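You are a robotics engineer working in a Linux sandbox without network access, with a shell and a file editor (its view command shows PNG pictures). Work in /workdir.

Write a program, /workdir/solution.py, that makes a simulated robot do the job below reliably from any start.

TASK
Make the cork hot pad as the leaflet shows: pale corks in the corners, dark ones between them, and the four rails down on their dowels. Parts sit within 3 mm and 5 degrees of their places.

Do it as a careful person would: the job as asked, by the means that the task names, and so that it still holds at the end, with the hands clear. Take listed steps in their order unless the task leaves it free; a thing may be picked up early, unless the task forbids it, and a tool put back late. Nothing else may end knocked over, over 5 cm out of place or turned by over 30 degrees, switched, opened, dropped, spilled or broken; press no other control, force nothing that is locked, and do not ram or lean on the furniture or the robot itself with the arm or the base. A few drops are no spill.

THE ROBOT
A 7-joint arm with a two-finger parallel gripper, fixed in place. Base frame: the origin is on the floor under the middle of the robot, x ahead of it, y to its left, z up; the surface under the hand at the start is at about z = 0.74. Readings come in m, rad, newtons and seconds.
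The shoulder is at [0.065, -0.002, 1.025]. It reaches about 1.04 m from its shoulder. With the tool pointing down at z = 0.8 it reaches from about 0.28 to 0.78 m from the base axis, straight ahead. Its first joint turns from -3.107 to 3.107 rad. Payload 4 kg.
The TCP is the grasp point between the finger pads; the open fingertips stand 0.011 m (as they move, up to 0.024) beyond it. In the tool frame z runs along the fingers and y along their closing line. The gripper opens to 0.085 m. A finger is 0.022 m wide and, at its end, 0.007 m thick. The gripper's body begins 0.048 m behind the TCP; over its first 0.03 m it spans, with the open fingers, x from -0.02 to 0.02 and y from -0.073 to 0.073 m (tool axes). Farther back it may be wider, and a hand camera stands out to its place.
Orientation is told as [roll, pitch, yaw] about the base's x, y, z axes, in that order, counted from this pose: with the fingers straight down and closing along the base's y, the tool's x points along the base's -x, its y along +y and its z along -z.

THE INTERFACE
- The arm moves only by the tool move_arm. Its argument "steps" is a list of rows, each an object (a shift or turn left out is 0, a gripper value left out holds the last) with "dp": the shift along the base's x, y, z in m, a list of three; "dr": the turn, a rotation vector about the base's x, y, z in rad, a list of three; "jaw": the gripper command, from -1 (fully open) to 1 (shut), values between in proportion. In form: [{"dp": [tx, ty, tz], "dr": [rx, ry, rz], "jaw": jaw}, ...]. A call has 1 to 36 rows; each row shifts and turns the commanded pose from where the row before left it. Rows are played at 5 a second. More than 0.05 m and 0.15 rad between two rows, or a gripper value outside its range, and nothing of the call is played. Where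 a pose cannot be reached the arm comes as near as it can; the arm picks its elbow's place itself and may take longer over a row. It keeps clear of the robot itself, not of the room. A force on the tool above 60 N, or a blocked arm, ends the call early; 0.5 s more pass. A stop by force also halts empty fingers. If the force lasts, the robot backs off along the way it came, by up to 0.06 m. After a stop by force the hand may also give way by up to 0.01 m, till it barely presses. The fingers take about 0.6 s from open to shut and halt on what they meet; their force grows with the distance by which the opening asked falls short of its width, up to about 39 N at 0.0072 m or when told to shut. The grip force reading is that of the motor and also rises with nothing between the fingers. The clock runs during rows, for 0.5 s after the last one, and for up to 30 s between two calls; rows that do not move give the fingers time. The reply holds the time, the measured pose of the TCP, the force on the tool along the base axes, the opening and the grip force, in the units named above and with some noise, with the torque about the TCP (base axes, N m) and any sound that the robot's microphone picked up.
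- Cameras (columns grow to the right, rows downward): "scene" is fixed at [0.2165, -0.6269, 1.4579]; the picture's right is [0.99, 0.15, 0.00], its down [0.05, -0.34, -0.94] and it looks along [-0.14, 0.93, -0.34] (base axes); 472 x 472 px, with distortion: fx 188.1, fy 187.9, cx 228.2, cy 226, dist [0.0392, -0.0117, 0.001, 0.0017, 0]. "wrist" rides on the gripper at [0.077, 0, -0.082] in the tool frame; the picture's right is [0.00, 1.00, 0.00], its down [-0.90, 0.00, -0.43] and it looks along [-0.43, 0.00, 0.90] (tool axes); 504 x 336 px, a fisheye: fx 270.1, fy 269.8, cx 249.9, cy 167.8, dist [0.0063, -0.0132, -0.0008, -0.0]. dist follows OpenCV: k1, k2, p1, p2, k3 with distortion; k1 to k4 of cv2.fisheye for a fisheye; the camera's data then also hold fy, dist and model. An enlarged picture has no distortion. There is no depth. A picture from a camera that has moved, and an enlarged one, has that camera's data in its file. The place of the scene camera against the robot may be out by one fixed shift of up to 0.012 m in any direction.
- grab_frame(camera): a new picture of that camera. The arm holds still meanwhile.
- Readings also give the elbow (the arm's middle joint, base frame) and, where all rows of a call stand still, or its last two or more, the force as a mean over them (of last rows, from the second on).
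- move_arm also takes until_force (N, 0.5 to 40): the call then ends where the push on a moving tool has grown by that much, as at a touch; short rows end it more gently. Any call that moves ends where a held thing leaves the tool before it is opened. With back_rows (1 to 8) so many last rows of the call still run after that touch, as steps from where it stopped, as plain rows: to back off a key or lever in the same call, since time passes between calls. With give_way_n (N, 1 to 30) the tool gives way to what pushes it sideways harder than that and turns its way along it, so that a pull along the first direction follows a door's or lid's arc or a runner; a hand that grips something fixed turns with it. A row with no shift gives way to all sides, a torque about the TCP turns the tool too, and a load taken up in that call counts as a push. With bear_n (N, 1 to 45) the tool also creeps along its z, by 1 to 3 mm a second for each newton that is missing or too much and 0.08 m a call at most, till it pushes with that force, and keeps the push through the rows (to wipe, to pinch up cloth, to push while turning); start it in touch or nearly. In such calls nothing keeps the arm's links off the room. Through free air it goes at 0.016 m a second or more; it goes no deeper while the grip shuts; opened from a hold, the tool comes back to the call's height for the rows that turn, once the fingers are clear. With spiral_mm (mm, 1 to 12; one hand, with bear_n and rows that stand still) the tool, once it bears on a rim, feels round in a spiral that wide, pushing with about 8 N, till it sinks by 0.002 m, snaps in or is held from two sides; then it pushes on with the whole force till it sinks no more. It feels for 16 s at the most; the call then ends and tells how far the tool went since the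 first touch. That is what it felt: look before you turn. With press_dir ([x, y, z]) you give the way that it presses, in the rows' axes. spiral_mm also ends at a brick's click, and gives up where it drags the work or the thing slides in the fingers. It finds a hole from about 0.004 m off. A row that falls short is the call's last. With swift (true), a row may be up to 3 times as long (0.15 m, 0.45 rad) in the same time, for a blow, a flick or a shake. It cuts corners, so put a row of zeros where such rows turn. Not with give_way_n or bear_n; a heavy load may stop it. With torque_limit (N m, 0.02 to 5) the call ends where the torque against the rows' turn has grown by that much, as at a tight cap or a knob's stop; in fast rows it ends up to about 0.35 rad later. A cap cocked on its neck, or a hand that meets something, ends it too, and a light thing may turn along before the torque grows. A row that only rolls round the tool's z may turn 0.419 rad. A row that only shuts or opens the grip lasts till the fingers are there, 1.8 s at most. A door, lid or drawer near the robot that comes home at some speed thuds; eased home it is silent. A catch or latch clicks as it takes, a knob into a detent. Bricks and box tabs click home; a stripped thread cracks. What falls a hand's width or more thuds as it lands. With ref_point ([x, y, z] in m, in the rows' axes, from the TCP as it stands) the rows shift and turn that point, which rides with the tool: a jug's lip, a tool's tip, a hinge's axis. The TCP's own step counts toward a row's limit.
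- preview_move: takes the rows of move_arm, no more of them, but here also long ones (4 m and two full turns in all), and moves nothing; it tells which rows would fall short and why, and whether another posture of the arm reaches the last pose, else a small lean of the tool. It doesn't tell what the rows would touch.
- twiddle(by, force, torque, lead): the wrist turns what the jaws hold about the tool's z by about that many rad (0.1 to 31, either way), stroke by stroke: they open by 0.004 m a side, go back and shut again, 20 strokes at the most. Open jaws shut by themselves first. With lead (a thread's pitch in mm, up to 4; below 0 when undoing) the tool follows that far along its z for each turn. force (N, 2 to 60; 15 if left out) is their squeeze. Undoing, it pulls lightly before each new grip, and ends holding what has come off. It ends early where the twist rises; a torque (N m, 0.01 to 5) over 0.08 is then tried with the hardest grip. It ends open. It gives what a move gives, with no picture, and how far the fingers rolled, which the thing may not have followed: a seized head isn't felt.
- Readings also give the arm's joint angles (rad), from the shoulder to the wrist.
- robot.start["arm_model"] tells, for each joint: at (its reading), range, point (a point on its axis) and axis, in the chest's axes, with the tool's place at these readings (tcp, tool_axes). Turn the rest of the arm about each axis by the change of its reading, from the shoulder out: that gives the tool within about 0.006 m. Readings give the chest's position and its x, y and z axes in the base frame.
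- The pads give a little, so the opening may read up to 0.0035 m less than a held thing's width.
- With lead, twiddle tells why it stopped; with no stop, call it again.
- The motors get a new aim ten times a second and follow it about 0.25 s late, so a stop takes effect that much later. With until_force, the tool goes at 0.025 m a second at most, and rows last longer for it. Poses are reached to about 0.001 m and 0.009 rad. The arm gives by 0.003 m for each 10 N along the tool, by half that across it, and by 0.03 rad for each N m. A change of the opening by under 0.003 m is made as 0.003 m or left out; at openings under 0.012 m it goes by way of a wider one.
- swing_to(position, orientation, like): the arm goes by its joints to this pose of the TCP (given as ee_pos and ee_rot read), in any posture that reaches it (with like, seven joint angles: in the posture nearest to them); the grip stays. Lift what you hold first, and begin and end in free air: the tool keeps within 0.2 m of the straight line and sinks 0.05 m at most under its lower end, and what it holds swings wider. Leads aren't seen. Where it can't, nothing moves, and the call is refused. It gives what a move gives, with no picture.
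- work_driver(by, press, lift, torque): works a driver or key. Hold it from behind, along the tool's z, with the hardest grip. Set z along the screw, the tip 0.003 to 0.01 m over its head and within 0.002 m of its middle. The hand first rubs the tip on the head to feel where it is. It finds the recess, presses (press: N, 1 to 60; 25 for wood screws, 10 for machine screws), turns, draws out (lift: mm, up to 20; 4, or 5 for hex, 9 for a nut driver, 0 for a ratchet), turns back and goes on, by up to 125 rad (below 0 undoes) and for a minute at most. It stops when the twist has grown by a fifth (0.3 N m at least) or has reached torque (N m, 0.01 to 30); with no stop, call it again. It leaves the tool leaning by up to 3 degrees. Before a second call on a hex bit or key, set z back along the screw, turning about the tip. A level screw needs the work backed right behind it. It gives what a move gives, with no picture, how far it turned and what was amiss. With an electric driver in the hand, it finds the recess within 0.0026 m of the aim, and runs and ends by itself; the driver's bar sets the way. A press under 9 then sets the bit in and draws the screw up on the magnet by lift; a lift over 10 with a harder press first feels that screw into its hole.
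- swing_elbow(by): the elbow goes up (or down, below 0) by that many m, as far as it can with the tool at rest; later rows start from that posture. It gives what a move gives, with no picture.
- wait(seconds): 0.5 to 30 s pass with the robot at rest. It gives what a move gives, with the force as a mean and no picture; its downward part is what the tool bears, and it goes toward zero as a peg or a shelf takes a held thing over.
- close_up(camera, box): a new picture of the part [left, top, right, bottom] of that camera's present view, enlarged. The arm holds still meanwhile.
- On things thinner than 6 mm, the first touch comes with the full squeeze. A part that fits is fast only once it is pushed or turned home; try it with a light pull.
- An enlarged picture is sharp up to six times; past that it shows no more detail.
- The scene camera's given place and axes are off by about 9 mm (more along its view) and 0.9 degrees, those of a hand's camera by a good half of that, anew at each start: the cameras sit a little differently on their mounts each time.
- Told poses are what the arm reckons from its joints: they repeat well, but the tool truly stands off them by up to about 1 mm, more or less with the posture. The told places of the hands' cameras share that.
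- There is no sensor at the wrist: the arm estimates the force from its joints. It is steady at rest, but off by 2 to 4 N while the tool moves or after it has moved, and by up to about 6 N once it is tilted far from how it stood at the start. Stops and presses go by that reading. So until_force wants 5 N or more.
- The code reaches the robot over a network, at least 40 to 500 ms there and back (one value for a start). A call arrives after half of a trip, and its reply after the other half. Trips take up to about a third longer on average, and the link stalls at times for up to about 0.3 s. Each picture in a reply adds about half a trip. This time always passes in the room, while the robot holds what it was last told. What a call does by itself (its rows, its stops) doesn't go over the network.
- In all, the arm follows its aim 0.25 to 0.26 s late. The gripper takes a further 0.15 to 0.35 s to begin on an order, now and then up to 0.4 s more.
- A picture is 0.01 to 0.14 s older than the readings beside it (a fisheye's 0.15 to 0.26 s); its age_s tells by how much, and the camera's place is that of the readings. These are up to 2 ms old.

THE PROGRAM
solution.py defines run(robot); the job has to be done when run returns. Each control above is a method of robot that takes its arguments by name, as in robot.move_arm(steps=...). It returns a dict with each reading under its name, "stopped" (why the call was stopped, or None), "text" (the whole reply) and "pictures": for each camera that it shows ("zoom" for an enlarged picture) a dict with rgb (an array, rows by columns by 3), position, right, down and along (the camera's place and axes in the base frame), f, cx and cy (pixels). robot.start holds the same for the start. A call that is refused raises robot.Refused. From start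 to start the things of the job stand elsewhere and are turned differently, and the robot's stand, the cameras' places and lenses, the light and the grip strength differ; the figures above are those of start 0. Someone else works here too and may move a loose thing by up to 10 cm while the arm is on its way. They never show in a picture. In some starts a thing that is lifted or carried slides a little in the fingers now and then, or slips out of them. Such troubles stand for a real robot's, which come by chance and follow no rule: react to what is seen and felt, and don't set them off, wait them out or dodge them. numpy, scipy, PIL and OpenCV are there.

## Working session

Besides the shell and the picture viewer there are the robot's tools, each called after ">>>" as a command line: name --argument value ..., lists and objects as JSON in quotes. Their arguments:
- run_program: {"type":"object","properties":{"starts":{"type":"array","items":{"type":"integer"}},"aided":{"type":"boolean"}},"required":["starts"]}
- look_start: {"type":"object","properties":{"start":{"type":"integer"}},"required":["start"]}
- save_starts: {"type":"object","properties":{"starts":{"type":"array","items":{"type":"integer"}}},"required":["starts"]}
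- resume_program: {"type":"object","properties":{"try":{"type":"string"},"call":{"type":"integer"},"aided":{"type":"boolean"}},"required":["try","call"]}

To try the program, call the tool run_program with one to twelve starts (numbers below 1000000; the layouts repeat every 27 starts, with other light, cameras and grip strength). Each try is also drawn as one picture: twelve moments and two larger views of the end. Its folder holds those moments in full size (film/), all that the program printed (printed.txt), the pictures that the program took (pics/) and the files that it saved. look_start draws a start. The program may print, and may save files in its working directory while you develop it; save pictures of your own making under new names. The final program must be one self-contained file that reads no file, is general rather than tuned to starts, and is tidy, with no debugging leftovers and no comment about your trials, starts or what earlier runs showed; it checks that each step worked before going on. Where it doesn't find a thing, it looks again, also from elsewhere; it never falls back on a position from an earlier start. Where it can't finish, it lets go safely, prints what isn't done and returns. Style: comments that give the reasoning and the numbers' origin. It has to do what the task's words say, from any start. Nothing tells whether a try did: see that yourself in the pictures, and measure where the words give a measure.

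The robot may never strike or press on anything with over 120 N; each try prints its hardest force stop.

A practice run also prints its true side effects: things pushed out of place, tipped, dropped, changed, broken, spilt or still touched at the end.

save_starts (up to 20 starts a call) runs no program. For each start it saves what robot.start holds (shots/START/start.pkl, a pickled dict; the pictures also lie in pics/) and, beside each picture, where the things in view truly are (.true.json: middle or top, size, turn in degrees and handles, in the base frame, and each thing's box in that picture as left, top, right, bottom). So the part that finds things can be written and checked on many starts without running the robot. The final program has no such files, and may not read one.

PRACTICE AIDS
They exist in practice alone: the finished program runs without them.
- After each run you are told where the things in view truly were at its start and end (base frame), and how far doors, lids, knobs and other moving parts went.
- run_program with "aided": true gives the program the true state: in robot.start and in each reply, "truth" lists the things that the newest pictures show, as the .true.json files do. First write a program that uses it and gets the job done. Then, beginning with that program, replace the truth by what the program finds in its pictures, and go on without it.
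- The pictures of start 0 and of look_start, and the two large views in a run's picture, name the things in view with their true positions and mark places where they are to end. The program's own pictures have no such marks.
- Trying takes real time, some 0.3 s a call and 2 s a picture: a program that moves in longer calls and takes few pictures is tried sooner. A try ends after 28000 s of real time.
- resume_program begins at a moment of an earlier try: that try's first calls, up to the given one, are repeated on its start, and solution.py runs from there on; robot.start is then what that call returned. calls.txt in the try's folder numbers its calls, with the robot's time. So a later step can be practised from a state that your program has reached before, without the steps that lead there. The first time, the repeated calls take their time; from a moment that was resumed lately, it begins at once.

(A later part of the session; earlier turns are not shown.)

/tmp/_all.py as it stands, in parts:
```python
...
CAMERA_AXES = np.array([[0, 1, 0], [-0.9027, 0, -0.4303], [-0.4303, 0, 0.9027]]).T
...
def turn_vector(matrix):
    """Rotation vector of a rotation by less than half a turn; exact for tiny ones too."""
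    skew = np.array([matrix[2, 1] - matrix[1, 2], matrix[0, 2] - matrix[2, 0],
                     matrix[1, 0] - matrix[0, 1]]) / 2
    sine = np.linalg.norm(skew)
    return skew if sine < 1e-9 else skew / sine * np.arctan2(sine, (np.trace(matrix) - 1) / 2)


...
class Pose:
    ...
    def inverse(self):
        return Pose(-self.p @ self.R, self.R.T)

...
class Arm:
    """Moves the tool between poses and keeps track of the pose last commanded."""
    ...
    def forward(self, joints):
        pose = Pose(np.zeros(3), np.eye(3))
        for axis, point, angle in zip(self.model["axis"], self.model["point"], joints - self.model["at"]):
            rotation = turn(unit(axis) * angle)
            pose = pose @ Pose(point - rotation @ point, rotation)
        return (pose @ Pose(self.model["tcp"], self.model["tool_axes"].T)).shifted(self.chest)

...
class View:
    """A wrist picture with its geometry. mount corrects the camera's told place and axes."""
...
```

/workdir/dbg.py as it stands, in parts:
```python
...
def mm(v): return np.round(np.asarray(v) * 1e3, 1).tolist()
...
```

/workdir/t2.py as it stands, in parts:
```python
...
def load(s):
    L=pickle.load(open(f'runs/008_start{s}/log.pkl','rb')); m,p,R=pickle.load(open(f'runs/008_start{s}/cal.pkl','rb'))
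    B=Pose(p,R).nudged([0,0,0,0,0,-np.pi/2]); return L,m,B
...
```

```bash
cd /workdir && cat src/h_job.py dbg.py res.py x7.py lv.py show.py
```

```text
# --------------------------------------------------------------------------------------- the job

TOUCH = 8.0                  # newtons that end a move down; the force reading is off by up to 4
STIFFNESS = 2300.0           # newtons for each metre that the aim lies under a fingertip that presses


class Job:
    def __init__(self, robot):
        self.arm = Arm(robot)
        self.bench = Bench(robot, self.arm)
        self.taken = None    # the held part as it lay, and how it was reached

    # ---- taking and letting go

    def holds(self, grip):
        """The pads give by up to 3.5 mm; empty fingers close by the whole squeeze."""
        return -0.0055 < self.arm.opening - grip.width < 0.003

    def still_holds(self):
        if self.bench.held and not self.holds(self.taken[1].grip):
            DEBUG("lost", self, self.bench.look(), None)
            self.bench.held = None
        return self.bench.held is not None

    def rise(self, opening=None, rest=0):
        self.arm.move(hover_over(self.bench, self.arm.aim, self.arm.opening), opening=opening, step=0.015, rest=rest)

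    def let_go(self, opening):
        self.arm.set_fingers(opening)
        self.bench.held = None
        self.rise(rest=1)

    def take(self, part, grip):
        """Looks at a part from just above, then lifts it. True if it is in the hand."""
        arm, bench = self.arm, self.bench
        reach = plan_pick(bench, part, grip)
        for _ in range(3):
            if reach is None or not bench.travel(hover_over(bench, reach.tool, grip.width), reach.opening):
                return False
            view = bench.look()
            if bench.base_is_gone(view):
                bench.refind_base()
            bench.note_parts(view)
            reach = plan_pick(bench, part, grip) if part in bench.loose else None
            if reach and np.linalg.norm(hover_over(bench, reach.tool, grip.width).p - arm.aim.p) < 0.012 \
                    and turn_needed(arm, reach.tool) < 0.2:
                break
        else:
            return False
        arm.move(hover_over(bench, reach.tool, grip.width).raised(-0.015), opening=reach.opening, rest=2)
        if arm.move(reach.tool, step=0.005, until_force=TOUCH):
            arm.set_fingers(grip.width - SQUEEZE)
            DEBUG("gripped", self, part, reach)
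            if self.holds(grip):
                # A cork is the same however it is rolled, so it counts as upright in the hand.
                roll = yaw_and_lean(reach.tool)[1] * (grip is BY_ENDS)
                bench.held = Part(part.kind, reach.tool.inverse() @ part.pose.swung(roll, part.pose.p))
                bench.loose.remove(part)
                self.taken = part, reach
                self.rise()
                return self.still_holds()
            arm.set_fingers(reach.opening)
        DEBUG("take failed", self, part, reach)
        self.rise()
        return False

    def set_down(self):
        """Lays the held part on the nearest bare table that suits; failing that, where it was."""
        bench, (part, reach) = self.bench, self.taken
        shift = plan_set_down(bench, part, reach)
        shift = np.zeros(3) if shift is None else shift
        down = reach.tool.shifted(shift)
        bench.travel(hover_over(bench, down, reach.grip.width))
        if self.still_holds():
            self.arm.move(down.raised(0.0003), step=0.005, until_force=TOUCH)
            bench.loose.append(Part(part.kind, part.pose.shifted(shift), part.failures + 1))
            self.let_go(reach.opening)
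        DEBUG("shifted", self, part, reach)

    def shift(self, part):
        """Moves a part by any grip to where it lies free. True if it was taken up."""
        grips = (BY_SIDES,) if part.kind == "rail" else (BY_FLANKS, BY_ENDS)
        grip = next((grip for grip in grips if plan_pick(self.bench, part, grip)), None)
        taken = grip is not None and self.take(part, grip)
        if taken:
            self.set_down()
        return taken

    def fetch(self, seat):
        """Gets a part for this seat into the hand: the handiest one, or one that is first freed."""
        bench, grip = self.bench, seating_grip(seat)
        lines = [0.1, 0.22, -0.02]
        for _ in range(16):
            parts = [part for part in bench.loose if part.kind == seat.kind and part.failures < 5]
            if not parts:
                if not lines:
                    break
                bench.survey(lines.pop(0))
                continue
            plans = [(part, plan_pick(bench, part, grip)) for part in parts]
            plans = [(reach.cost + np.linalg.norm(part.pose.p - bench.base.at(seat.pose.p)) + part.failures, part)
                     for part, reach in plans if reach]
            if plans:
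                part = min(plans, key=lambda plan: plan[0])[1]
                if self.take(part, grip):
                    return
            else:
                part = min(parts, key=lambda part: part.failures)
                gaps = {other: other.shape.distance(other.pose.local(part.spine())).min() for other in bench.loose}
                any(self.shift(other) for other in sorted(gaps, key=gaps.get) if gaps[other] < 0.045)
            part.failures += 1
        raise Trouble(f"no {name_of(seat)} could be found and taken")

    # ---- the base

    def bring_into_reach(self, seat):
        """Draws the base toward the robot, by no more than this seat needs."""
        arm, bench = self.arm, self.bench
        for _ in range(4):
            toward = -bench.base.R[:, 1]
            needed = next((pull for pull in np.arange(0, 0.2, 0.002)
                           if plan_seating(bench, seat, held_squarely(seat), bench.base.shifted(toward * pull))), None)
            if needed == 0:
                return
            hook = needed and plan_hook(bench)
            if not hook:
                break
            pull, (tool, lean) = needed + 0.003, hook
            shape, pose = lane(bench, pull)
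            for part in [part for part in bench.loose if shape.distance(pose.local(part.spine())).min() < 0.025]:
                self.shift(part)
            bench.travel(hover_over(bench, tool, HOOK_OPENING), HOOK_OPENING)
            if not bench.track_base(bench.look()):
                bench.refind_base()
                continue
            tool = tool.shifted(plan_hook(bench)[0].p - tool.p)
            # The leaning fingers meet the plate's upper edge, 8 mm above their tips.
            end = tool.shifted(toward * (pull + HOOK_GAP - 0.008 * np.tan(lean)))
            if arm.move(tool, step=0.005, until_force=TOUCH):
                arm.move(end, step=0.005, until_force=20)
                bench.base = bench.base.shifted(toward * max(pull - (end.p - arm.pose.p) @ toward, 0))
                arm.move(arm.aim.shifted(-toward * 0.005), rest=0)
            self.rise(rest=2)
            DEBUG("drawn", self, bench.look(), (pull, lean))
            if not bench.track_base(bench.look()):
                bench.refind_base()
        raise Trouble("the base could not be brought into reach")

    # ---- seating

    def bring_over(self, seat):
        """Carries the held part over its seat and looks at the base from there. Gives that
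        picture; None if the part was lost, or laid down because the base has left the reach."""
        bench = self.bench
        for _ in range(4):
            reach = plan_seating(bench, seat, bench.held.pose)
            if reach is None:
                break
            hover = hover_over(bench, reach.tool, reach.grip.width)
            bench.travel(hover)
            if not self.still_holds():
                return None
            view, known = bench.look(), bench.base
            sure = bench.track_base(view)
            DEBUG("hover", self, view, (sure, seat.pose, bench.held.pose))
            if not sure:
                bench.refind_base()
            elif np.linalg.norm(bench.base.p - known.p) < 0.008:
                return view
        if self.still_holds():
            self.set_down()
        return None

    def touch(self, seat, force=TOUCH, along=0.0, rub=0.0):
        """Presses on a seated part with shut fingers, if asked rubbing it round by so much.
        Gives how far above its due height its top was felt."""
        arm, bench = self.arm, self.bench
        top = plan_touch(bench, seat, along)
        if top is None:
            raise Trouble("the base is out of reach")
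        bench.travel(hover_over(bench, top, 0.0), 0.0)
        arm.move(top.raised(0.016), rest=0)
        arm.move(top.raised(-force / STIFFNESS - 0.003), step=0.003, until_force=force)
        if rub:
            self.wiggle(arm.aim.raised(-0.002), rub)
        height = arm.pose.p[2] - top.p[2]
        DEBUG("touched", self, mm(height), force)
        self.rise()
        return height

    def wiggle(self, about, radius):
        ring = [about.shifted(radius * heading(angle)) for angle in np.arange(9) * np.pi / 4]
        self.arm.move(*ring, about, rest=2)

    def seat_cork(self, seat):
        """A cork that has gone down between the walls can only roll to the middle of its pocket."""
        arm, bench = self.arm, self.bench
        for _ in range(2):
            view = self.bring_over(seat)
            reach = view and plan_seating(bench, seat, bench.held.pose)
            if not reach:
                break
            DEBUG("before", None, pocket_step(view, bench.base @ seat.pose), None)
            arm.move(reach.tool.raised(0.02), rest=0)
            arm.move(reach.tool, step=0.005, until_force=TOUCH)
            DEBUG("down", self, seat.pose, reach)
            underside = (arm.pose @ bench.held.pose).p[2] - CORK_R - bench.table
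            if underside < WALL_TOP - 0.001:
                self.let_go(reach.opening)
                view = bench.look()
                DEBUG("after", self, view, seat.pose)
                return looks_seated(view, bench.base, seat) or abs(self.touch(seat)) < 0.0025
            self.rise()
        return False

    def measure_held_rail(self, view):
        """The pads fix its line; it may have slid along them or dipped at one end. The fit's
        pitch scatters by half a degree, so less than one degree is taken for none."""
        held = self.bench.held
        guesses = [view.tool @ held.pose.nudged([x, 0, z, 0, pitch, 0]) for x, z, pitch in
                   [(0, 0, 0)] + [(x, -0.002, pitch) for x in (-0.01, -0.005, 0, 0.005, 0.01) for pitch in (-0.1, 0, 0.1)]]
        best, best_support = None, 0.4
        for guess in guesses:
            pose, trace = fit(view, guess, raised_rail_edges, (0.005, 0.003, 0.002, 0.001), [0, 2, 4])
            if trace.support(pose, 0.0005) > best_support + 0.03:
                best, best_support = view.tool.inverse() @ pose, trace.support(pose, 0.0005)
            if best_support > 0.8:
                break
        if best is not None:
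            DEBUG("rail in hand", self, view, (held.pose, best, best_support))
            dip = np.linalg.norm(turn_vector(held.pose.R.T @ best.R))
            held.pose = best if dip > np.radians(1) else Pose(best.p, held.pose.R)

    def hook_rail(self, seat):
        """Lowers the held rail until its holes have caught both dowels, by some 2 mm. Their
        chamfers forgive 1.1 mm. A rail that stands on them holds the tool 2 mm too high, and is
        moved round in small circles until it drops."""
        arm, bench = self.arm, self.bench
        for _ in range(3):
            view = self.bring_over(seat)
            if view is None:
                return None
            self.measure_held_rail(view)
            reach = plan_seating(bench, seat, bench.held.pose)
            if reach is None:
                continue
            arm.move(reach.tool.raised(0.01), step=0.01, rest=2)
            arm.settle()
            if not self.still_holds():
                return None
            view = bench.look()
            self.measure_held_rail(view)
            reach = bench.track_base(view) and plan_seating(bench, seat, bench.held.pose)
            if reach:
                arm.move(reach.tool.raised(0.005), step=0.005, rest=1)
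                arm.move(reach.tool, step=0.002, rest=2)
                for radius in (0.001, 0.002, None):
                    DEBUG("down", self, seat.pose, reach)
                    if arm.pose.p[2] < reach.tool.p[2] + 0.001:
                        return reach
                    if radius:
                        self.wiggle(reach.tool, radius)
            self.rise()
        return None

    def press_rail(self, seat):
        """A loose rail slides down by itself; a tight or a cocked one needs a push over each dowel."""
        height = self.touch(seat, 12)
        for force in (15, 30, 40):
            if height < 0.0015:
                break
            for end in (-1, 1):
                self.touch(seat, force, end * HOLE_OFFSET, rub=0.0015)
            height = self.touch(seat, force)
        return abs(height) < 0.0015

    def seat_rail(self, seat):
        reach = self.hook_rail(seat)
        if reach is None:
            return False
        self.let_go(reach.opening)
        view = self.bench.look()
        self.bench.track_base(view)
        DEBUG("after", self, view, seat.pose)
        DEBUG("seen", None, looks_seated(view, self.bench.base, seat), None)
        return self.press_rail(seat)

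    def fill(self, seat):
        for _ in range(5):
            self.bring_into_reach(seat)
            self.fetch(seat)
            if self.seat_rail(seat) if seat.kind == "rail" else self.seat_cork(seat):
                self.bench.seated.append(seat)
                return
            if self.still_holds():
                self.set_down()
        raise Trouble(f"a {name_of(seat)} would not go into its place")

    def inspect(self):
        """Looks the pad over from two sides, and feels for each part that the pictures leave in doubt."""
        bench = self.bench
        views = [bench.view_from(bench.base.p + UP * TILE_TOP, bench.base.yaw - np.pi / 2, 0.15, 0.22, across)
                 for across in (0.5, -0.5)]
        if not all(view and bench.track_base(view) for view in views):
            bench.refind_base()
        for seat in list(bench.seated):
            verdicts = {looks_seated(view, bench.base, seat) for view in views if view}
            if verdicts - {None} != {True} and abs(self.touch(seat)) > 0.0025:
                bench.seated.remove(seat)
        DEBUG("end", self, views[0], None)

    def do(self):
        self.bench.survey(views=self.bench.calibrate())
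        DEBUG("surveyed", self, None, None)
        for _ in range(3):
            for seat in SEATS:
                if seat not in self.bench.seated:
                    self.fill(seat)
            self.inspect()
            if len(self.bench.seated) == len(SEATS):
                return
        raise Trouble("parts did not stay in their places")

    def withdraw(self):
        if self.still_holds():
            self.rise()
            self.set_down()
        self.rise(MAX_OPENING, rest=3)
        self.arm.move(self.arm.aim.shifted(0.04 * (UP - heading(self.arm.azimuth(self.arm.aim.p)))))


def name_of(part):
    return "rail" if part.kind == "rail" else f"{part.kind} cork"


def run(robot):
    job = Job(robot)
    try:
        job.do()
        print("The hot pad is assembled.")
    except (Trouble, robot.Refused) as trouble:
        missing = [name_of(seat) for seat in SEATS if seat not in job.bench.seated]
        print(f"Not finished: {trouble}. Still missing:",
              ", ".join(f"{missing.count(name)} x {name}" for name in sorted(set(missing))))
    job.withdraw()


# ---- development hooks
import pickle, traceback
LOG = []; LINES = []; LAST = {}
class Spy:
    def __init__(s, r): s._r = r; s.start = r.start; s.Refused = r.Refused
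    def __getattr__(s, n):
        f = getattr(s._r, n)
        def g(**k):
            out = f(**k); LAST['n'] = LAST.get('n', 0) + 1; LAST['t'] = out.get('time_s') or LAST.get('t'); LAST['opening'] = out.get('opening', LAST.get('opening'))
            if out.get('pictures'): LAST['pic'] = list(out['pictures'].values())[0]; LOG.append(dict(tag='pic', n=LAST['n'], pic=LAST['pic'], opening=LAST.get('opening'), truth=out.get('truth')))
            if out.get('stopped'): say('stop', n, str(out['stopped'])[:150])
            if 'hud' in out.get('text', ''): say('sound', out['text'][-200:])
            return out
        return g
import re
def say(*a): LINES.append(re.sub(r'(\.\d\d\d)\d+', r'\1', re.sub(r'np\.\w+64\(([^)]*)\)', r'\1', f"{LAST.get('n')} t{LAST.get('t')} " + ' '.join(str(x) for x in a))))
def mm(v): return np.round(np.asarray(v) * 1e3, 1).tolist()
def DEBUG(tag, job=None, a=None, b=None):
    if job is None: return say(tag, a, b)
    A, B = job.arm, job.bench
    e = dict(tag=tag, n=LAST.get("n"), fences=B.fences, borders=[(b.p, b.R) for b in B.borders], mount=B.mount, base=(B.base.p, B.base.R), opening=A.opening, seated=[(p.kind, p.pose.p, p.pose.R) for p in B.seated], loose=[(p.kind, p.pose.p, p.pose.R) for p in B.loose])
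    if isinstance(a, View): e['pic'] = LAST['pic']
    if tag in ('gripped', 'take failed', 'shifted'):
        say(tag, a.kind, mm(B.base.local(a.pose.p)), 'w', mm(b.grip.width), 'lean', round(b.lean, 2), 'play', mm(b.opening - b.grip.width), 'open', mm(A.opening), 'F', A.force, 'err', mm(A.pose.p - b.tool.p))
    elif tag == 'down': say(tag, mm(a.p), 'tip', mm(A.pose.at([0, 0, tip_depth(A.opening)])[2] - B.table), 'lean', round(b.lean, 2), 'err', mm(A.pose.p - b.tool.p), 'F', A.force, 'open', mm(A.opening))
    elif tag == 'touched': say(tag, a, b, 'F', A.force)
    elif tag in ('lost', 'drawn'): say(tag, b, mm(B.base.local(A.pose.p)), mm(A.opening))
    elif tag == 'hover': say(tag, b[0], mm(B.base.p), round(np.degrees(B.base.yaw), 2)); e['seat'] = (b[1].p, b[1].R); e['in_hand'] = (b[2].p, b[2].R)
    elif tag == 'rail in hand': d = b[0].inverse() @ b[1]; say(tag, mm(d.p), np.degrees(turn_vector(d.R)).round(2), round(b[2], 2))
    elif tag == 'surveyed': say(tag, mm(B.mount), mm(B.base.p), sorted(p.kind[0] for p in B.loose), [mm(B.base.local(q.p)[:2]) for q in B.borders])
    elif tag in ('after', 'rail low', 'end'): e['seat'] = b and (b.p, b.R)
    else: say(tag, a, b)
    LOG.append(e)
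_run = run
def run(robot):
    try: _run(Spy(robot))
    except Exception: say(traceback.format_exc()); print(LINES[-1][-300:])
    finally:
        pickle.dump(LOG, open('log.pkl', 'wb')); open('log.txt', 'w').write('\n'.join(LINES) + '\n')


# ---- resume helper (dev)
def restored(robot, run, n, start):
    import glob
    L = pickle.load(open(glob.glob(f'/workdir/runs/{run}*')[0] + '/log.pkl', 'rb'))
    s0 = pickle.load(open(f'/workdir/shots/{start % 27}/start.pkl', 'rb'))
    robot.start = {**s0, **robot.start}
    job = Job(robot); B = job.bench
    e = [e for e in L if 'mount' in e and e['n'] <= n][-1]
    B.mount = e['mount']; B.base = Pose(*e['base'])
    B.seated = [s for s in SEATS if any(np.allclose(s.pose.p, p) for k, p, R in e['seated'])]; B.loose = [Part(k, Pose(p, R)) for k, p, R in e['loose']]
    B.fences = e.get('fences', []); B.borders = [Pose(*b) for b in e.get('borders', [])]
    yaw, lean = yaw_and_lean(job.arm.aim); job.arm.aim = tool_pose(job.arm.aim.p, yaw, lean * (np.linalg.norm(lean) > 0.01))
    return job, L
def _run(robot):
    job, L = restored(robot, '013_start6', 311, 6); A, B = job.arm, job.bench
    B.seated.append(RAIL_SEATS[1]) if RAIL_SEATS[1] not in B.seated else None
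    part = min(B.loose, key=lambda p: np.linalg.norm(p.pose.p - A.aim.p)); B.note_parts(B.look())
    reach = plan_pick(B, part, BY_TOP); H = reach.tool.inverse() @ part.pose
    def rep(tag, held=True):
        V = B.look(); g = V.tool @ H if held else part.pose
        p, t = fit(V, g, rail_edges, (.005, .003, .002, .001), [0, 1, 2, 4, 5]); d = g.inverse() @ p
        say(tag, mm(d.p), np.degrees(turn_vector(d.R)).round(2), round(t.support(p, .0005), 2), 'toolerr', mm(A.aim.local(V.tool.p)), np.degrees(turn_vector(A.aim.R.T @ V.tool.R)).round(2))
    rep('hover', False)
    A.move(hover_over(B, reach.tool, .018).raised(-0.015), opening=reach.opening, rest=2); rep('lower', False)
    A.move(reach.tool, step=0.005, until_force=TOUCH); rep('at', False)
    A.set_fingers(.009); rep('shut', False); rep('shut in hand')
    B.held = Part('rail', H); B.loose.remove(part); job.taken = part, reach
    job.rise(rest=2); rep('risen')
    robot.wait(seconds=3); rep('waited')
    r = plan_seating(B, RAIL_SEATS[2], H); G = hover_over(B, r.tool, .018); P = A.between(A.aim, G, .025)
    for k in (1, 2, 3): A.move(P[len(P) * k // 4], step=.025, rest=2); rep(f'way {k}')
    A.move(G, step=.025, rest=2); rep('over')
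import builtins
builtins.DEBUG=lambda *a: None
builtins.mm=lambda v: np.round(np.asarray(v)*1e3,1).tolist()
from core import *
import pickle,time
np.set_printoptions(precision=2,suppress=True,linewidth=200)
class Log:
    def __init__(s,run):
        s.L=pickle.load(open(glob.glob(f'runs/{run}*')[0]+'/log.pkl','rb'))
        s.first=[e for e in s.L if 'mount' in e][0]; s.mount=s.first['mount']; s.base=Pose(*s.first['base'])
        s.pics={e['n']:e for e in s.L if e['tag']=='pic'}
    def state(s,n):
        es=[e for e in s.L if 'mount' in e and e['n']<=n]; return es[-1] if es else s.first
    def bench(s,n):
        e=s.state(n); b=Bench(None,None); b.mount=s.mount; b.base=Pose(*e['base'])
        b.seated=[Part(k,Pose(p,R)) for k,p,R in e['seated']]; b.loose=[Part(k,Pose(p,R)) for k,p,R in e['loose']]; return b
    def view(s,n):
        V=View(s.pics[n]['pic'],s.mount,s.pics[n]['opening'] or s.state(n)['opening']); V.raw=s.pics[n]['pic']['rgb']; return V
def draw(V,sc,items,clear=None,gamma=.75):
    im=cv2.resize((255*(V.raw[...,::-1]/255.)**gamma).astype(np.uint8),None,fx=sc,fy=sc,interpolation=cv2.INTER_CUBIC)
    if clear is not None: m=cv2.resize(clear,None,fx=sc,fy=sc,interpolation=0)==0; im[m]=im[m]*.75+[40,0,0]
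    for U,c in items:
        for u in (U.reshape(-1,2)+.5)*sc-.5:
            if abs(u).max()<3000: cv2.circle(im,(int(u[0]*16),int(u[1]*16)),16,c,-1,cv2.LINE_AA,4)
    return im
def tile(ims,cols,name='v/m.png'):
    while len(ims)%cols: ims.append(ims[0]*0)
    cv2.imwrite(name,np.vstack([np.hstack(ims[i:i+cols]) for i in range(0,len(ims),cols)]))
import sys,pickle,cv2,numpy as np
# show.py run tag cols scale [slice]
run,tags,cols,sc=sys.argv[1],sys.argv[2].split(','),int(sys.argv[3]),float(sys.argv[4])
import glob; run=glob.glob(f'runs/{run}*')[0]
L=[e for e in pickle.load(open(run+'/log.pkl','rb')) if 'pic' in e and (e['tag'] in tags or (e['tag']=='pic' and str(e['n']) in tags))]
if len(sys.argv)>5: L=eval('L['+sys.argv[5]+']')
crop=eval(sys.argv[6]) if len(sys.argv)>6 else None
ims=[]
for e in L:
    i=e['pic']['rgb'][...,::-1]
    if crop: i=i[crop[1]:crop[3],crop[0]:crop[2]]
    i=cv2.resize(i,None,fx=sc,fy=sc,interpolation=cv2.INTER_CUBIC if sc>1 else cv2.INTER_AREA); ims.append(cv2.putText(i.copy(),f"{e['n']} {e['tag']}",(3,12),0,.45,(0,255,0)))
H=max(i.shape[0] for i in ims);W=max(i.shape[1] for i in ims); ims=[cv2.copyMakeBorder(i,0,H-i.shape[0],0,W-i.shape[1],0) for i in ims]
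while len(ims)%cols: ims.append(ims[0]*0)
cv2.imwrite('v/m.png',np.vstack([np.hstack(ims[i:i+cols]) for i in range(0,len(ims),cols)]))
```

```bash
cd /workdir && ls runs/ && ls runs/013_start3 && grep -v -E "side|step|before" runs/013_start3/log.txt | tail -90 | cut -c1-190
```

```text
002_start1
003_start6
005_start3
006_start2
007_start3
008_start33
008_start42
008_start43
008_start52
009_start30
009_start43
009_start52
010_start4
011_start4
012_start4
013_start15
013_start3
013_start6
014_start6
calls.txt
film
film.png
log.pkl
log.txt
pics
printed.txt
solution.py
236 t354.4 down [39.0, 0.0, 20.5] tip 28.7 lean 0.0 err [0.1, -0.0, 0.2] F [-1.  -0.3  0.3] open 44.9
244 t366.0 gripped rail [-37.6, -148.2, 8.0] w 18.0 lean 0.0 play 10.0 open 18.0 F [-1.5  -1.23  1.28] err [-0.3, 0.2, 0.0]
247 t369.3 track (163, 0.98, 14.7) ([0.1, 0.4, 0.0], -0.07)
247 t369.3 hover True [431.5, 426.8, 740.8] -43.16
247 t369.3 rail in hand [0.3, 0.0, 0.8] [-0.    0.09  0.  ] 0.88
249 t370.9 rail in hand [0.0, -0.0, -0.0] [-0.   0.1 -0. ] 0.73
249 t370.9 track (133, 0.99, 9.2) ([-0.1, 0.2, 0.0], 0.01)
251 t374.1 down [9.0, -88.5, 18.0] tip 33.5 lean 0.0 err [-0.6, -0.0, 1.8] F [-2.45 -2.78  3.82] open 18.0
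252 t377.1 down [9.0, -88.5, 18.0] tip 31.5 lean 0.0 err [-0.5, -0.4, -0.2] F [-3.15 -2.33  0.39] open 18.0
255 t380.4 track (219, 0.96, 34.5) ([-0.1, -0.2, 0.0], 0.0)
255 t380.4 rail look 1.0 0.701
255 t380.4 seen True None
258 t385.4 stop move_arm stopped in row 10: the force on the tool changed by as much as was asked; the commanded pose now lies on the row's line, as far along as the tool got
258 t385.4 touched -0.9 12 F [-2.  -1.5  2.3]
264 t394.5 gripped rail [63.7, -210.6, 8.0] w 18.0 lean 0.0 play 10.0 open 18.0 F [-2.18 -0.52  0.79] err [0.4, 0.4, 0.2]
267 t399.5 track (134, 0.98, 4.6) ([0.5, -0.6, 0.0], 0.13)
267 t399.5 hover True [431.3, 426.3, 740.8] -43.01
267 t399.5 rail in hand [0.4, -0.0, 0.6] [0.   0.24 0.  ] 0.93
269 t401.2 rail in hand [0.1, -0.0, 0.2] [-0.    0.49  0.  ] 0.95
269 t401.2 track (115, 0.98, 4.0) ([-0.2, -0.3, 0.0], 0.14)
271 t404.0 down [-9.0, 88.5, 18.0] tip 33.8 lean 0.0 err [0.7, 0.2, 1.7] F [-2.6  -1.28  4.3 ] open 18.0
272 t406.9 down [-9.0, 88.5, 18.0] tip 32.2 lean 0.0 err [0.3, -0.1, 0.1] F [-3.04 -1.03  0.47] open 18.0
275 t410.1 track (181, 0.87, 19.8) ([-0.1, 1.2, 0.0], -0.23)
275 t410.1 rail look 1.0 0.634
275 t410.1 seen True None
278 t415.4 touched -1.1 12 F [-3.5 -3.7 10.9]
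285 t427.3 gripped rail [359.8, 26.7, 8.0] w 18.0 lean 0.0 play 10.0 open 18.0 F [-1.4   0.04  1.68] err [-0.1, 0.9, 0.3]
288 t434.7 track (124, 0.98, 2.0) ([0.6, -0.6, 0.0], -0.03)
288 t434.7 hover True [431.7, 426.2, 740.8] -43.12
288 t434.7 rail in hand [-0.3, 0.0, 0.6] [-0.    0.41  0.  ] 0.82
290 t436.3 rail in hand [0.1, -0.0, -0.1] [-0.   0.4  0. ] 0.64
290 t436.3 track (100, 0.85, 0.9) ([-0.1, -0.2, 0.0], 0.1)
292 t439.4 down [-88.5, -9.0, 18.0] tip 35.0 lean 0.0 err [-0.5, 0.1, 4.5] F [-1.93 -3.15  7.45] open 18.0
293 t442.4 down [-88.5, -9.0, 18.0] tip 31.8 lean 0.0 err [-0.9, -0.7, 1.3] F [-2.52 -2.73  5.98] open 18.0
294 t445.4 down [-88.5, -9.0, 18.0] tip 30.1 lean 0.0 err [-0.6, -0.2, -0.4] F [-2.9  -1.74  1.02] open 18.0
297 t448.6 track (163, 0.8, 7.6) ([-0.6, 0.5, 0.0], -0.81)
297 t448.6 rail look 1.0 0.567
297 t448.6 seen False None
300 t453.2 touched -1.0 12 F [-3.6 -3.9 13.1]
316 t481.6 gripped rail [-329.9, 34.0, 8.0] w 18.0 lean 0.0 play 10.0 open 18.0 F [-1.25 -0.76  0.98] err [-0.7, 0.4, -0.1]
319 t487.4 track (98, 0.99, 0.6) ([-0.2, -0.3, 0.0], 0.67)
319 t487.4 hover True [431.1, 426.8, 740.8] -43.16
319 t487.4 rail in hand [-1.1, 0.0, 0.2] [ 0.   -0.03 -0.  ] 0.75
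321 t489.2 rail in hand [0.0, 0.0, -0.1] [0.   0.03 0.  ] 0.56
321 t489.2 track (89, 1.0, 0.5) ([0.1, -0.0, 0.0], -0.13)
323 t492.4 down [88.5, 9.0, 18.0] tip 35.2 lean 0.0 err [-0.0, 1.0, 4.8] F [-2.28 -1.01  9.9 ] open 18.0
324 t495.4 down [88.5, 9.0, 18.0] tip 35.2 lean 0.0 err [0.3, 1.2, 4.8] F [-2.17 -0.76 10.15] open 18.0
325 t498.4 down [88.5, 9.0, 18.0] tip 35.2 lean 0.0 err [0.4, 1.4, 4.8] F [-1.69 -1.51  8.89] open 18.0
328 t500.6 track (96, 1.0, 0.6) ([-0.1, -0.1, 0.0], 0.02)
328 t500.6 hover True [431.0, 426.7, 740.8] -43.27
328 t500.6 rail in hand [0.0, 0.0, 0.1] [ 0.   -0.35  0.  ] 0.69
330 t502.5 rail in hand [0.0, 0.0, -0.1] [ 0.  -0.3 -0. ] 0.57
330 t502.5 track (89, 1.0, 0.5) ([0.0, -0.0, 0.0], 0.05)
332 t505.7 down [88.5, 9.0, 18.0] tip 33.0 lean 0.0 err [-0.4, -0.4, 2.7] F [-3.13 -2.76  4.69] open 18.0
333 t508.7 down [88.5, 9.0, 18.0] tip 30.2 lean 0.0 err [-0.2, -0.2, -0.1] F [-1.22 -0.57 -0.33] open 18.0
336 t511.7 track (143, 0.96, 13.0) ([-0.5, 0.2, 0.0], 0.14)
336 t511.7 rail look 1.0 0.613
336 t511.7 seen True None
339 t516.7 stop move_arm stopped in row 10: the force on the tool changed by as much as was asked; the commanded pose now lies on the row's line, as far along as the tool got
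339 t516.7 touched -1.3 12 F [-2.  -1.4  2.6]
344 t522.0 track (112, 1.0, 0.9) ([0.5, 0.5, 0.0], 0.06)
344 t522.0 track (112, 1.0, 0.9) ([-0.2, -0.3, 0.0], -0.2)
348 t531.3 stop move_arm stopped in row 9: the force on the tool changed by as much as was asked; the commanded pose now lies on the row's line, as far along as the tool got
348 t531.3 touched -0.8 8.0 F [-1.8 -1.3  1.1]
352 t536.6 touched -0.7 8.0 F [-1.9 -3.2  8.4]
356 t542.4 stop move_arm stopped in row 9: the force on the tool changed by as much as was asked; the commanded pose now lies on the row's line, as far along as the tool got
356 t542.4 touched -0.8 8.0 F [-1.8 -2.5  1.6]
360 t548.6 stop move_arm stopped in row 9: the force on the tool changed by as much as was asked; the commanded pose now lies on the row's line, as far along as the tool got
360 t548.6 touched -0.6 8.0 F [-2.2 -1.5  1.1]
364 t554.0 stop move_arm stopped in row 9: the force on the tool changed by as much as was asked; the commanded pose now lies on the row's line, as far along as the tool got
364 t554.0 touched -0.9 8.0 F [-2.1 -1.8  1.6]
368 t559.5 stop move_arm stopped in row 9: the force on the tool changed by as much as was asked; the commanded pose now lies on the row's line, as far along as the tool got
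368 t559.5 touched -0.8 8.0 F [-2.8 -1.3  0.9]
372 t567.1 stop move_arm stopped in row 9: the force on the tool changed by as much as was asked; the commanded pose now lies on the row's line, as far along as the tool got
372 t567.1 touched -0.3 8.0 F [-1.8 -0.9  0.9]
373 t568.1 rail look 0.715 0.524
373 t568.1 rail look 0.612 0.535
376 t574.6 stop move_arm stopped in row 8: the force on the tool changed by as much as was asked; the commanded pose now lies on the row's line, as far along as the tool got
376 t574.6 touched -0.9 8.0 F [-1.  -0.3  1.1]
377 t575.8 rail look 0.841 0.450
377 t575.8 rail look 0.881 0.488
380 t580.9 touched -1.2 8.0 F [-1.9 -1.6  7. ]
381 t582.1 rail look 1.0 0.521
381 t582.1 rail look 1.0 0.517
384 t588.7 stop move_arm stopped in row 9: the force on the tool changed by as much as was asked; the commanded pose now lies on the row's line, as far along as the tool got
384 t588.7 touched -1.0 8.0 F [-1.4 -0.5  1.3]
385 t589.9 rail look 1.0 0.557
385 t589.9 rail look 0.932 0.610
388 t595.2 stop move_arm stopped in row 9: the force on the tool changed by as much as was asked; the commanded pose now lies on the row's line, as far along as the tool got
388 t595.2 touched -1.1 8.0 F [-1.5 -1.2  0.8]
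```

View /workdir/start0/pics/000_scene.png

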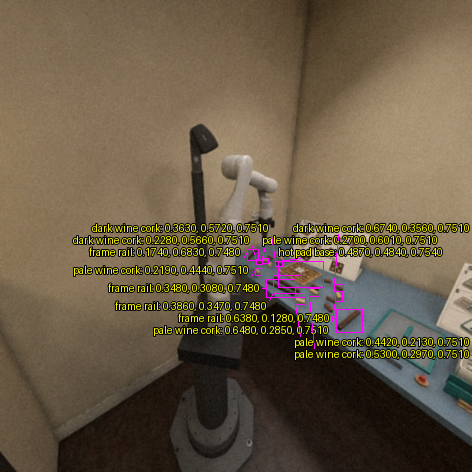

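```bash
cd /workdir && cat > t17.py <<'E'
from lv import *
import glob
for s in range(0,27,2):
    st=pickle.load(open(f'shots/{s}/start.pkl','rb'))
    class R: start=st
    A=Arm(R); V=View(st['pictures']['wrist'],np.zeros(6),0.085)
    d=A.pose.inverse()@V.told
    f=A.forward(A.joints)
    print(s,mm(d.p),np.degrees(turn_vector(CAMERA_AXES.T@d.R)).round(2), st['ee_pos'], st['pictures']['wrist']['position'], mm(f.p-A.pose.p))
print(st.keys()); print({k:v for k,v in st['pictures']['wrist'].items() if k!='rgb'}); print(st['text'][:3000])
E
python3 t17.py; cat core.py; sed -n 1,30p runs/013_start3/calls.txt | cut -c1-200
```

```text
0 [76.4, 0.3, -81.7] [ 0.01 -0.03  0.1 ] [0.248, 0.3872, 1.0069] [0.17 0.39 1.09] [-0.8, 0.3, -0.1]
2 [77.0, -0.6, -81.7] [ 0.07 -0.07 -0.01] [0.4485, 0.1007, 1.0591] [0.37 0.1  1.14] [0.6, -0.3, -0.0]
4 [77.7, 0.1, -81.6] [0.04 0.04 0.  ] [0.4984, 0.1305, 1.0024] [0.42 0.13 1.08] [0.4, 0.4, -0.2]
6 [78.6, 0.7, -80.7] [ 0.01 -0.01  0.06] [0.4945, -0.0543, 1.0761] [ 0.42 -0.05  1.16] [-0.4, 0.2, -0.2]
8 [77.5, 0.1, -81.6] [-0.   -0.06  0.01] [0.4312, 0.2989, 1.0066] [0.35 0.3  1.09] [0.7, -0.1, 0.2]
10 [77.3, -0.9, -81.5] [ 0.05  0.04 -0.02] [0.1728, 0.426, 0.9994] [0.1  0.42 1.08] [1.1, -0.1, 0.2]
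12 [76.8, -0.9, -81.5] [ 0.07 -0.04  0.11] [0.3588, 0.2875, 1.0588] [0.28 0.29 1.14] [-0.4, 0.4, 0.0]
14 [76.3, 0.3, -81.2] [0.06 0.09 0.05] [0.1716, 0.4267, 1.037] [0.1  0.43 1.12] [0.1, -0.2, -0.2]
16 [77.1, -0.7, -81.7] [ 0.04 -0.05 -0.01] [0.4593, -0.0162, 1.0679] [ 0.38 -0.02  1.15] [-0.6, -0.1, -0.4]
18 [77.3, -0.1, -81.6] [ 0.09 -0.15 -0.  ] [0.5409, -0.0537, 1.0207] [ 0.46 -0.05  1.1 ] [0.3, 0.3, 0.1]
20 [76.4, 0.4, -81.4] [ 0.06 -0.04 -0.08] [0.4222, 0.1821, 1.0866] [0.35 0.18 1.17] [0.1, -0.2, 0.2]
22 [77.3, -0.7, -81.4] [-0.09 -0.06  0.03] [0.4687, 0.1314, 1.0342] [0.39 0.13 1.12] [0.0, -0.1, 0.2]
24 [75.2, 0.5, -78.6] [ 0.1  -0.06 -0.08] [0.3461, 0.3031, 1.005] [0.27 0.3  1.08] [0.2, -0.5, -0.3]
26 [77.1, -0.7, -81.4] [-0.01  0.02  0.04] [0.4377, 0.302, 1.0056] [0.36 0.3  1.09] [0.1, 0.0, -0.1]
dict_keys(['stopped', 'text', 'time_s', 'ee_pos', 'ee_rot', 'ft_force', 'wrist_torque', 'opening', 'finger_force', 'joint angles', 'elbow', 'chest position', 'chest axes', 'pictures', 'arm_model'])
{'position': array([0.36, 0.3 , 1.09]), 'right': array([-0.,  1.,  0.]), 'down': array([0.9 , 0.  , 0.43]), 'along': array([ 0.43,  0.  , -0.9 ]), 'f': 270.1, 'cx': 249.9, 'cy': 167.8, 'fy': 269.8, 'dist': array([ 0.01, -0.01, -0.  , -0.  ]), 'model': 'fisheye', 'age_s': 0.217}
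time_s: 0.0
ee_pos: [0.4377, 0.302, 1.0056]
ee_rot: [0.0, 0.0, 0.002]
ft_force: [0.0, 0.0, 0.0]
wrist_torque: [0.0, 0.0, 0.0]
opening: 0.0852
finger_force: 0.0
joint angles: [0.531, 0.461, -0.222, 1.405, 0.103, 1.286, 2.384]
elbow: [0.2228, 0.0891, 1.402]
chest position: [-0.0001, -0.0, 1.0249]
chest axes: [[1.0, 0.0, 0.0], [0.0, 1.0, 0.0], [0.0, 0.0, 1.0]]
import glob
_src=''.join(open(f).read()+'\n\n' for f in sorted(glob.glob('/workdir/src/[a-y]_*.py')))
open('/tmp/_all.py','w').write(_src)
exec(compile(_src,'/tmp/_all.py','exec'))
1 0.1 s grab_frame
2 3.6 s swing_to
3 4.8 s move_arm
4 4.9 s grab_frame
5 8.9 s move_arm
6 9.0 s grab_frame
7 10.7 s move_arm
8 10.7 s grab_frame
9 14.6 s move_arm
10 14.7 s grab_frame
11 16.5 s move_arm
12 16.6 s grab_frame
13 18.2 s move_arm
14 18.3 s grab_frame
15 24.3 s move_arm
16 25.6 s swing_elbow
17 25.7 s grab_frame
18 27.3 s move_arm
19 27.4 s grab_frame
20 29.5 s move_arm
21 29.5 s grab_frame
22 32.7 s move_arm
23 32.8 s grab_frame
24 36.2 s move_arm
25 36.3 s grab_frame
26 39.8 s move_arm
27 39.8 s grab_frame
28 43.3 s move_arm
29 43.4 s grab_frame
30 46.4 s move_arm
```

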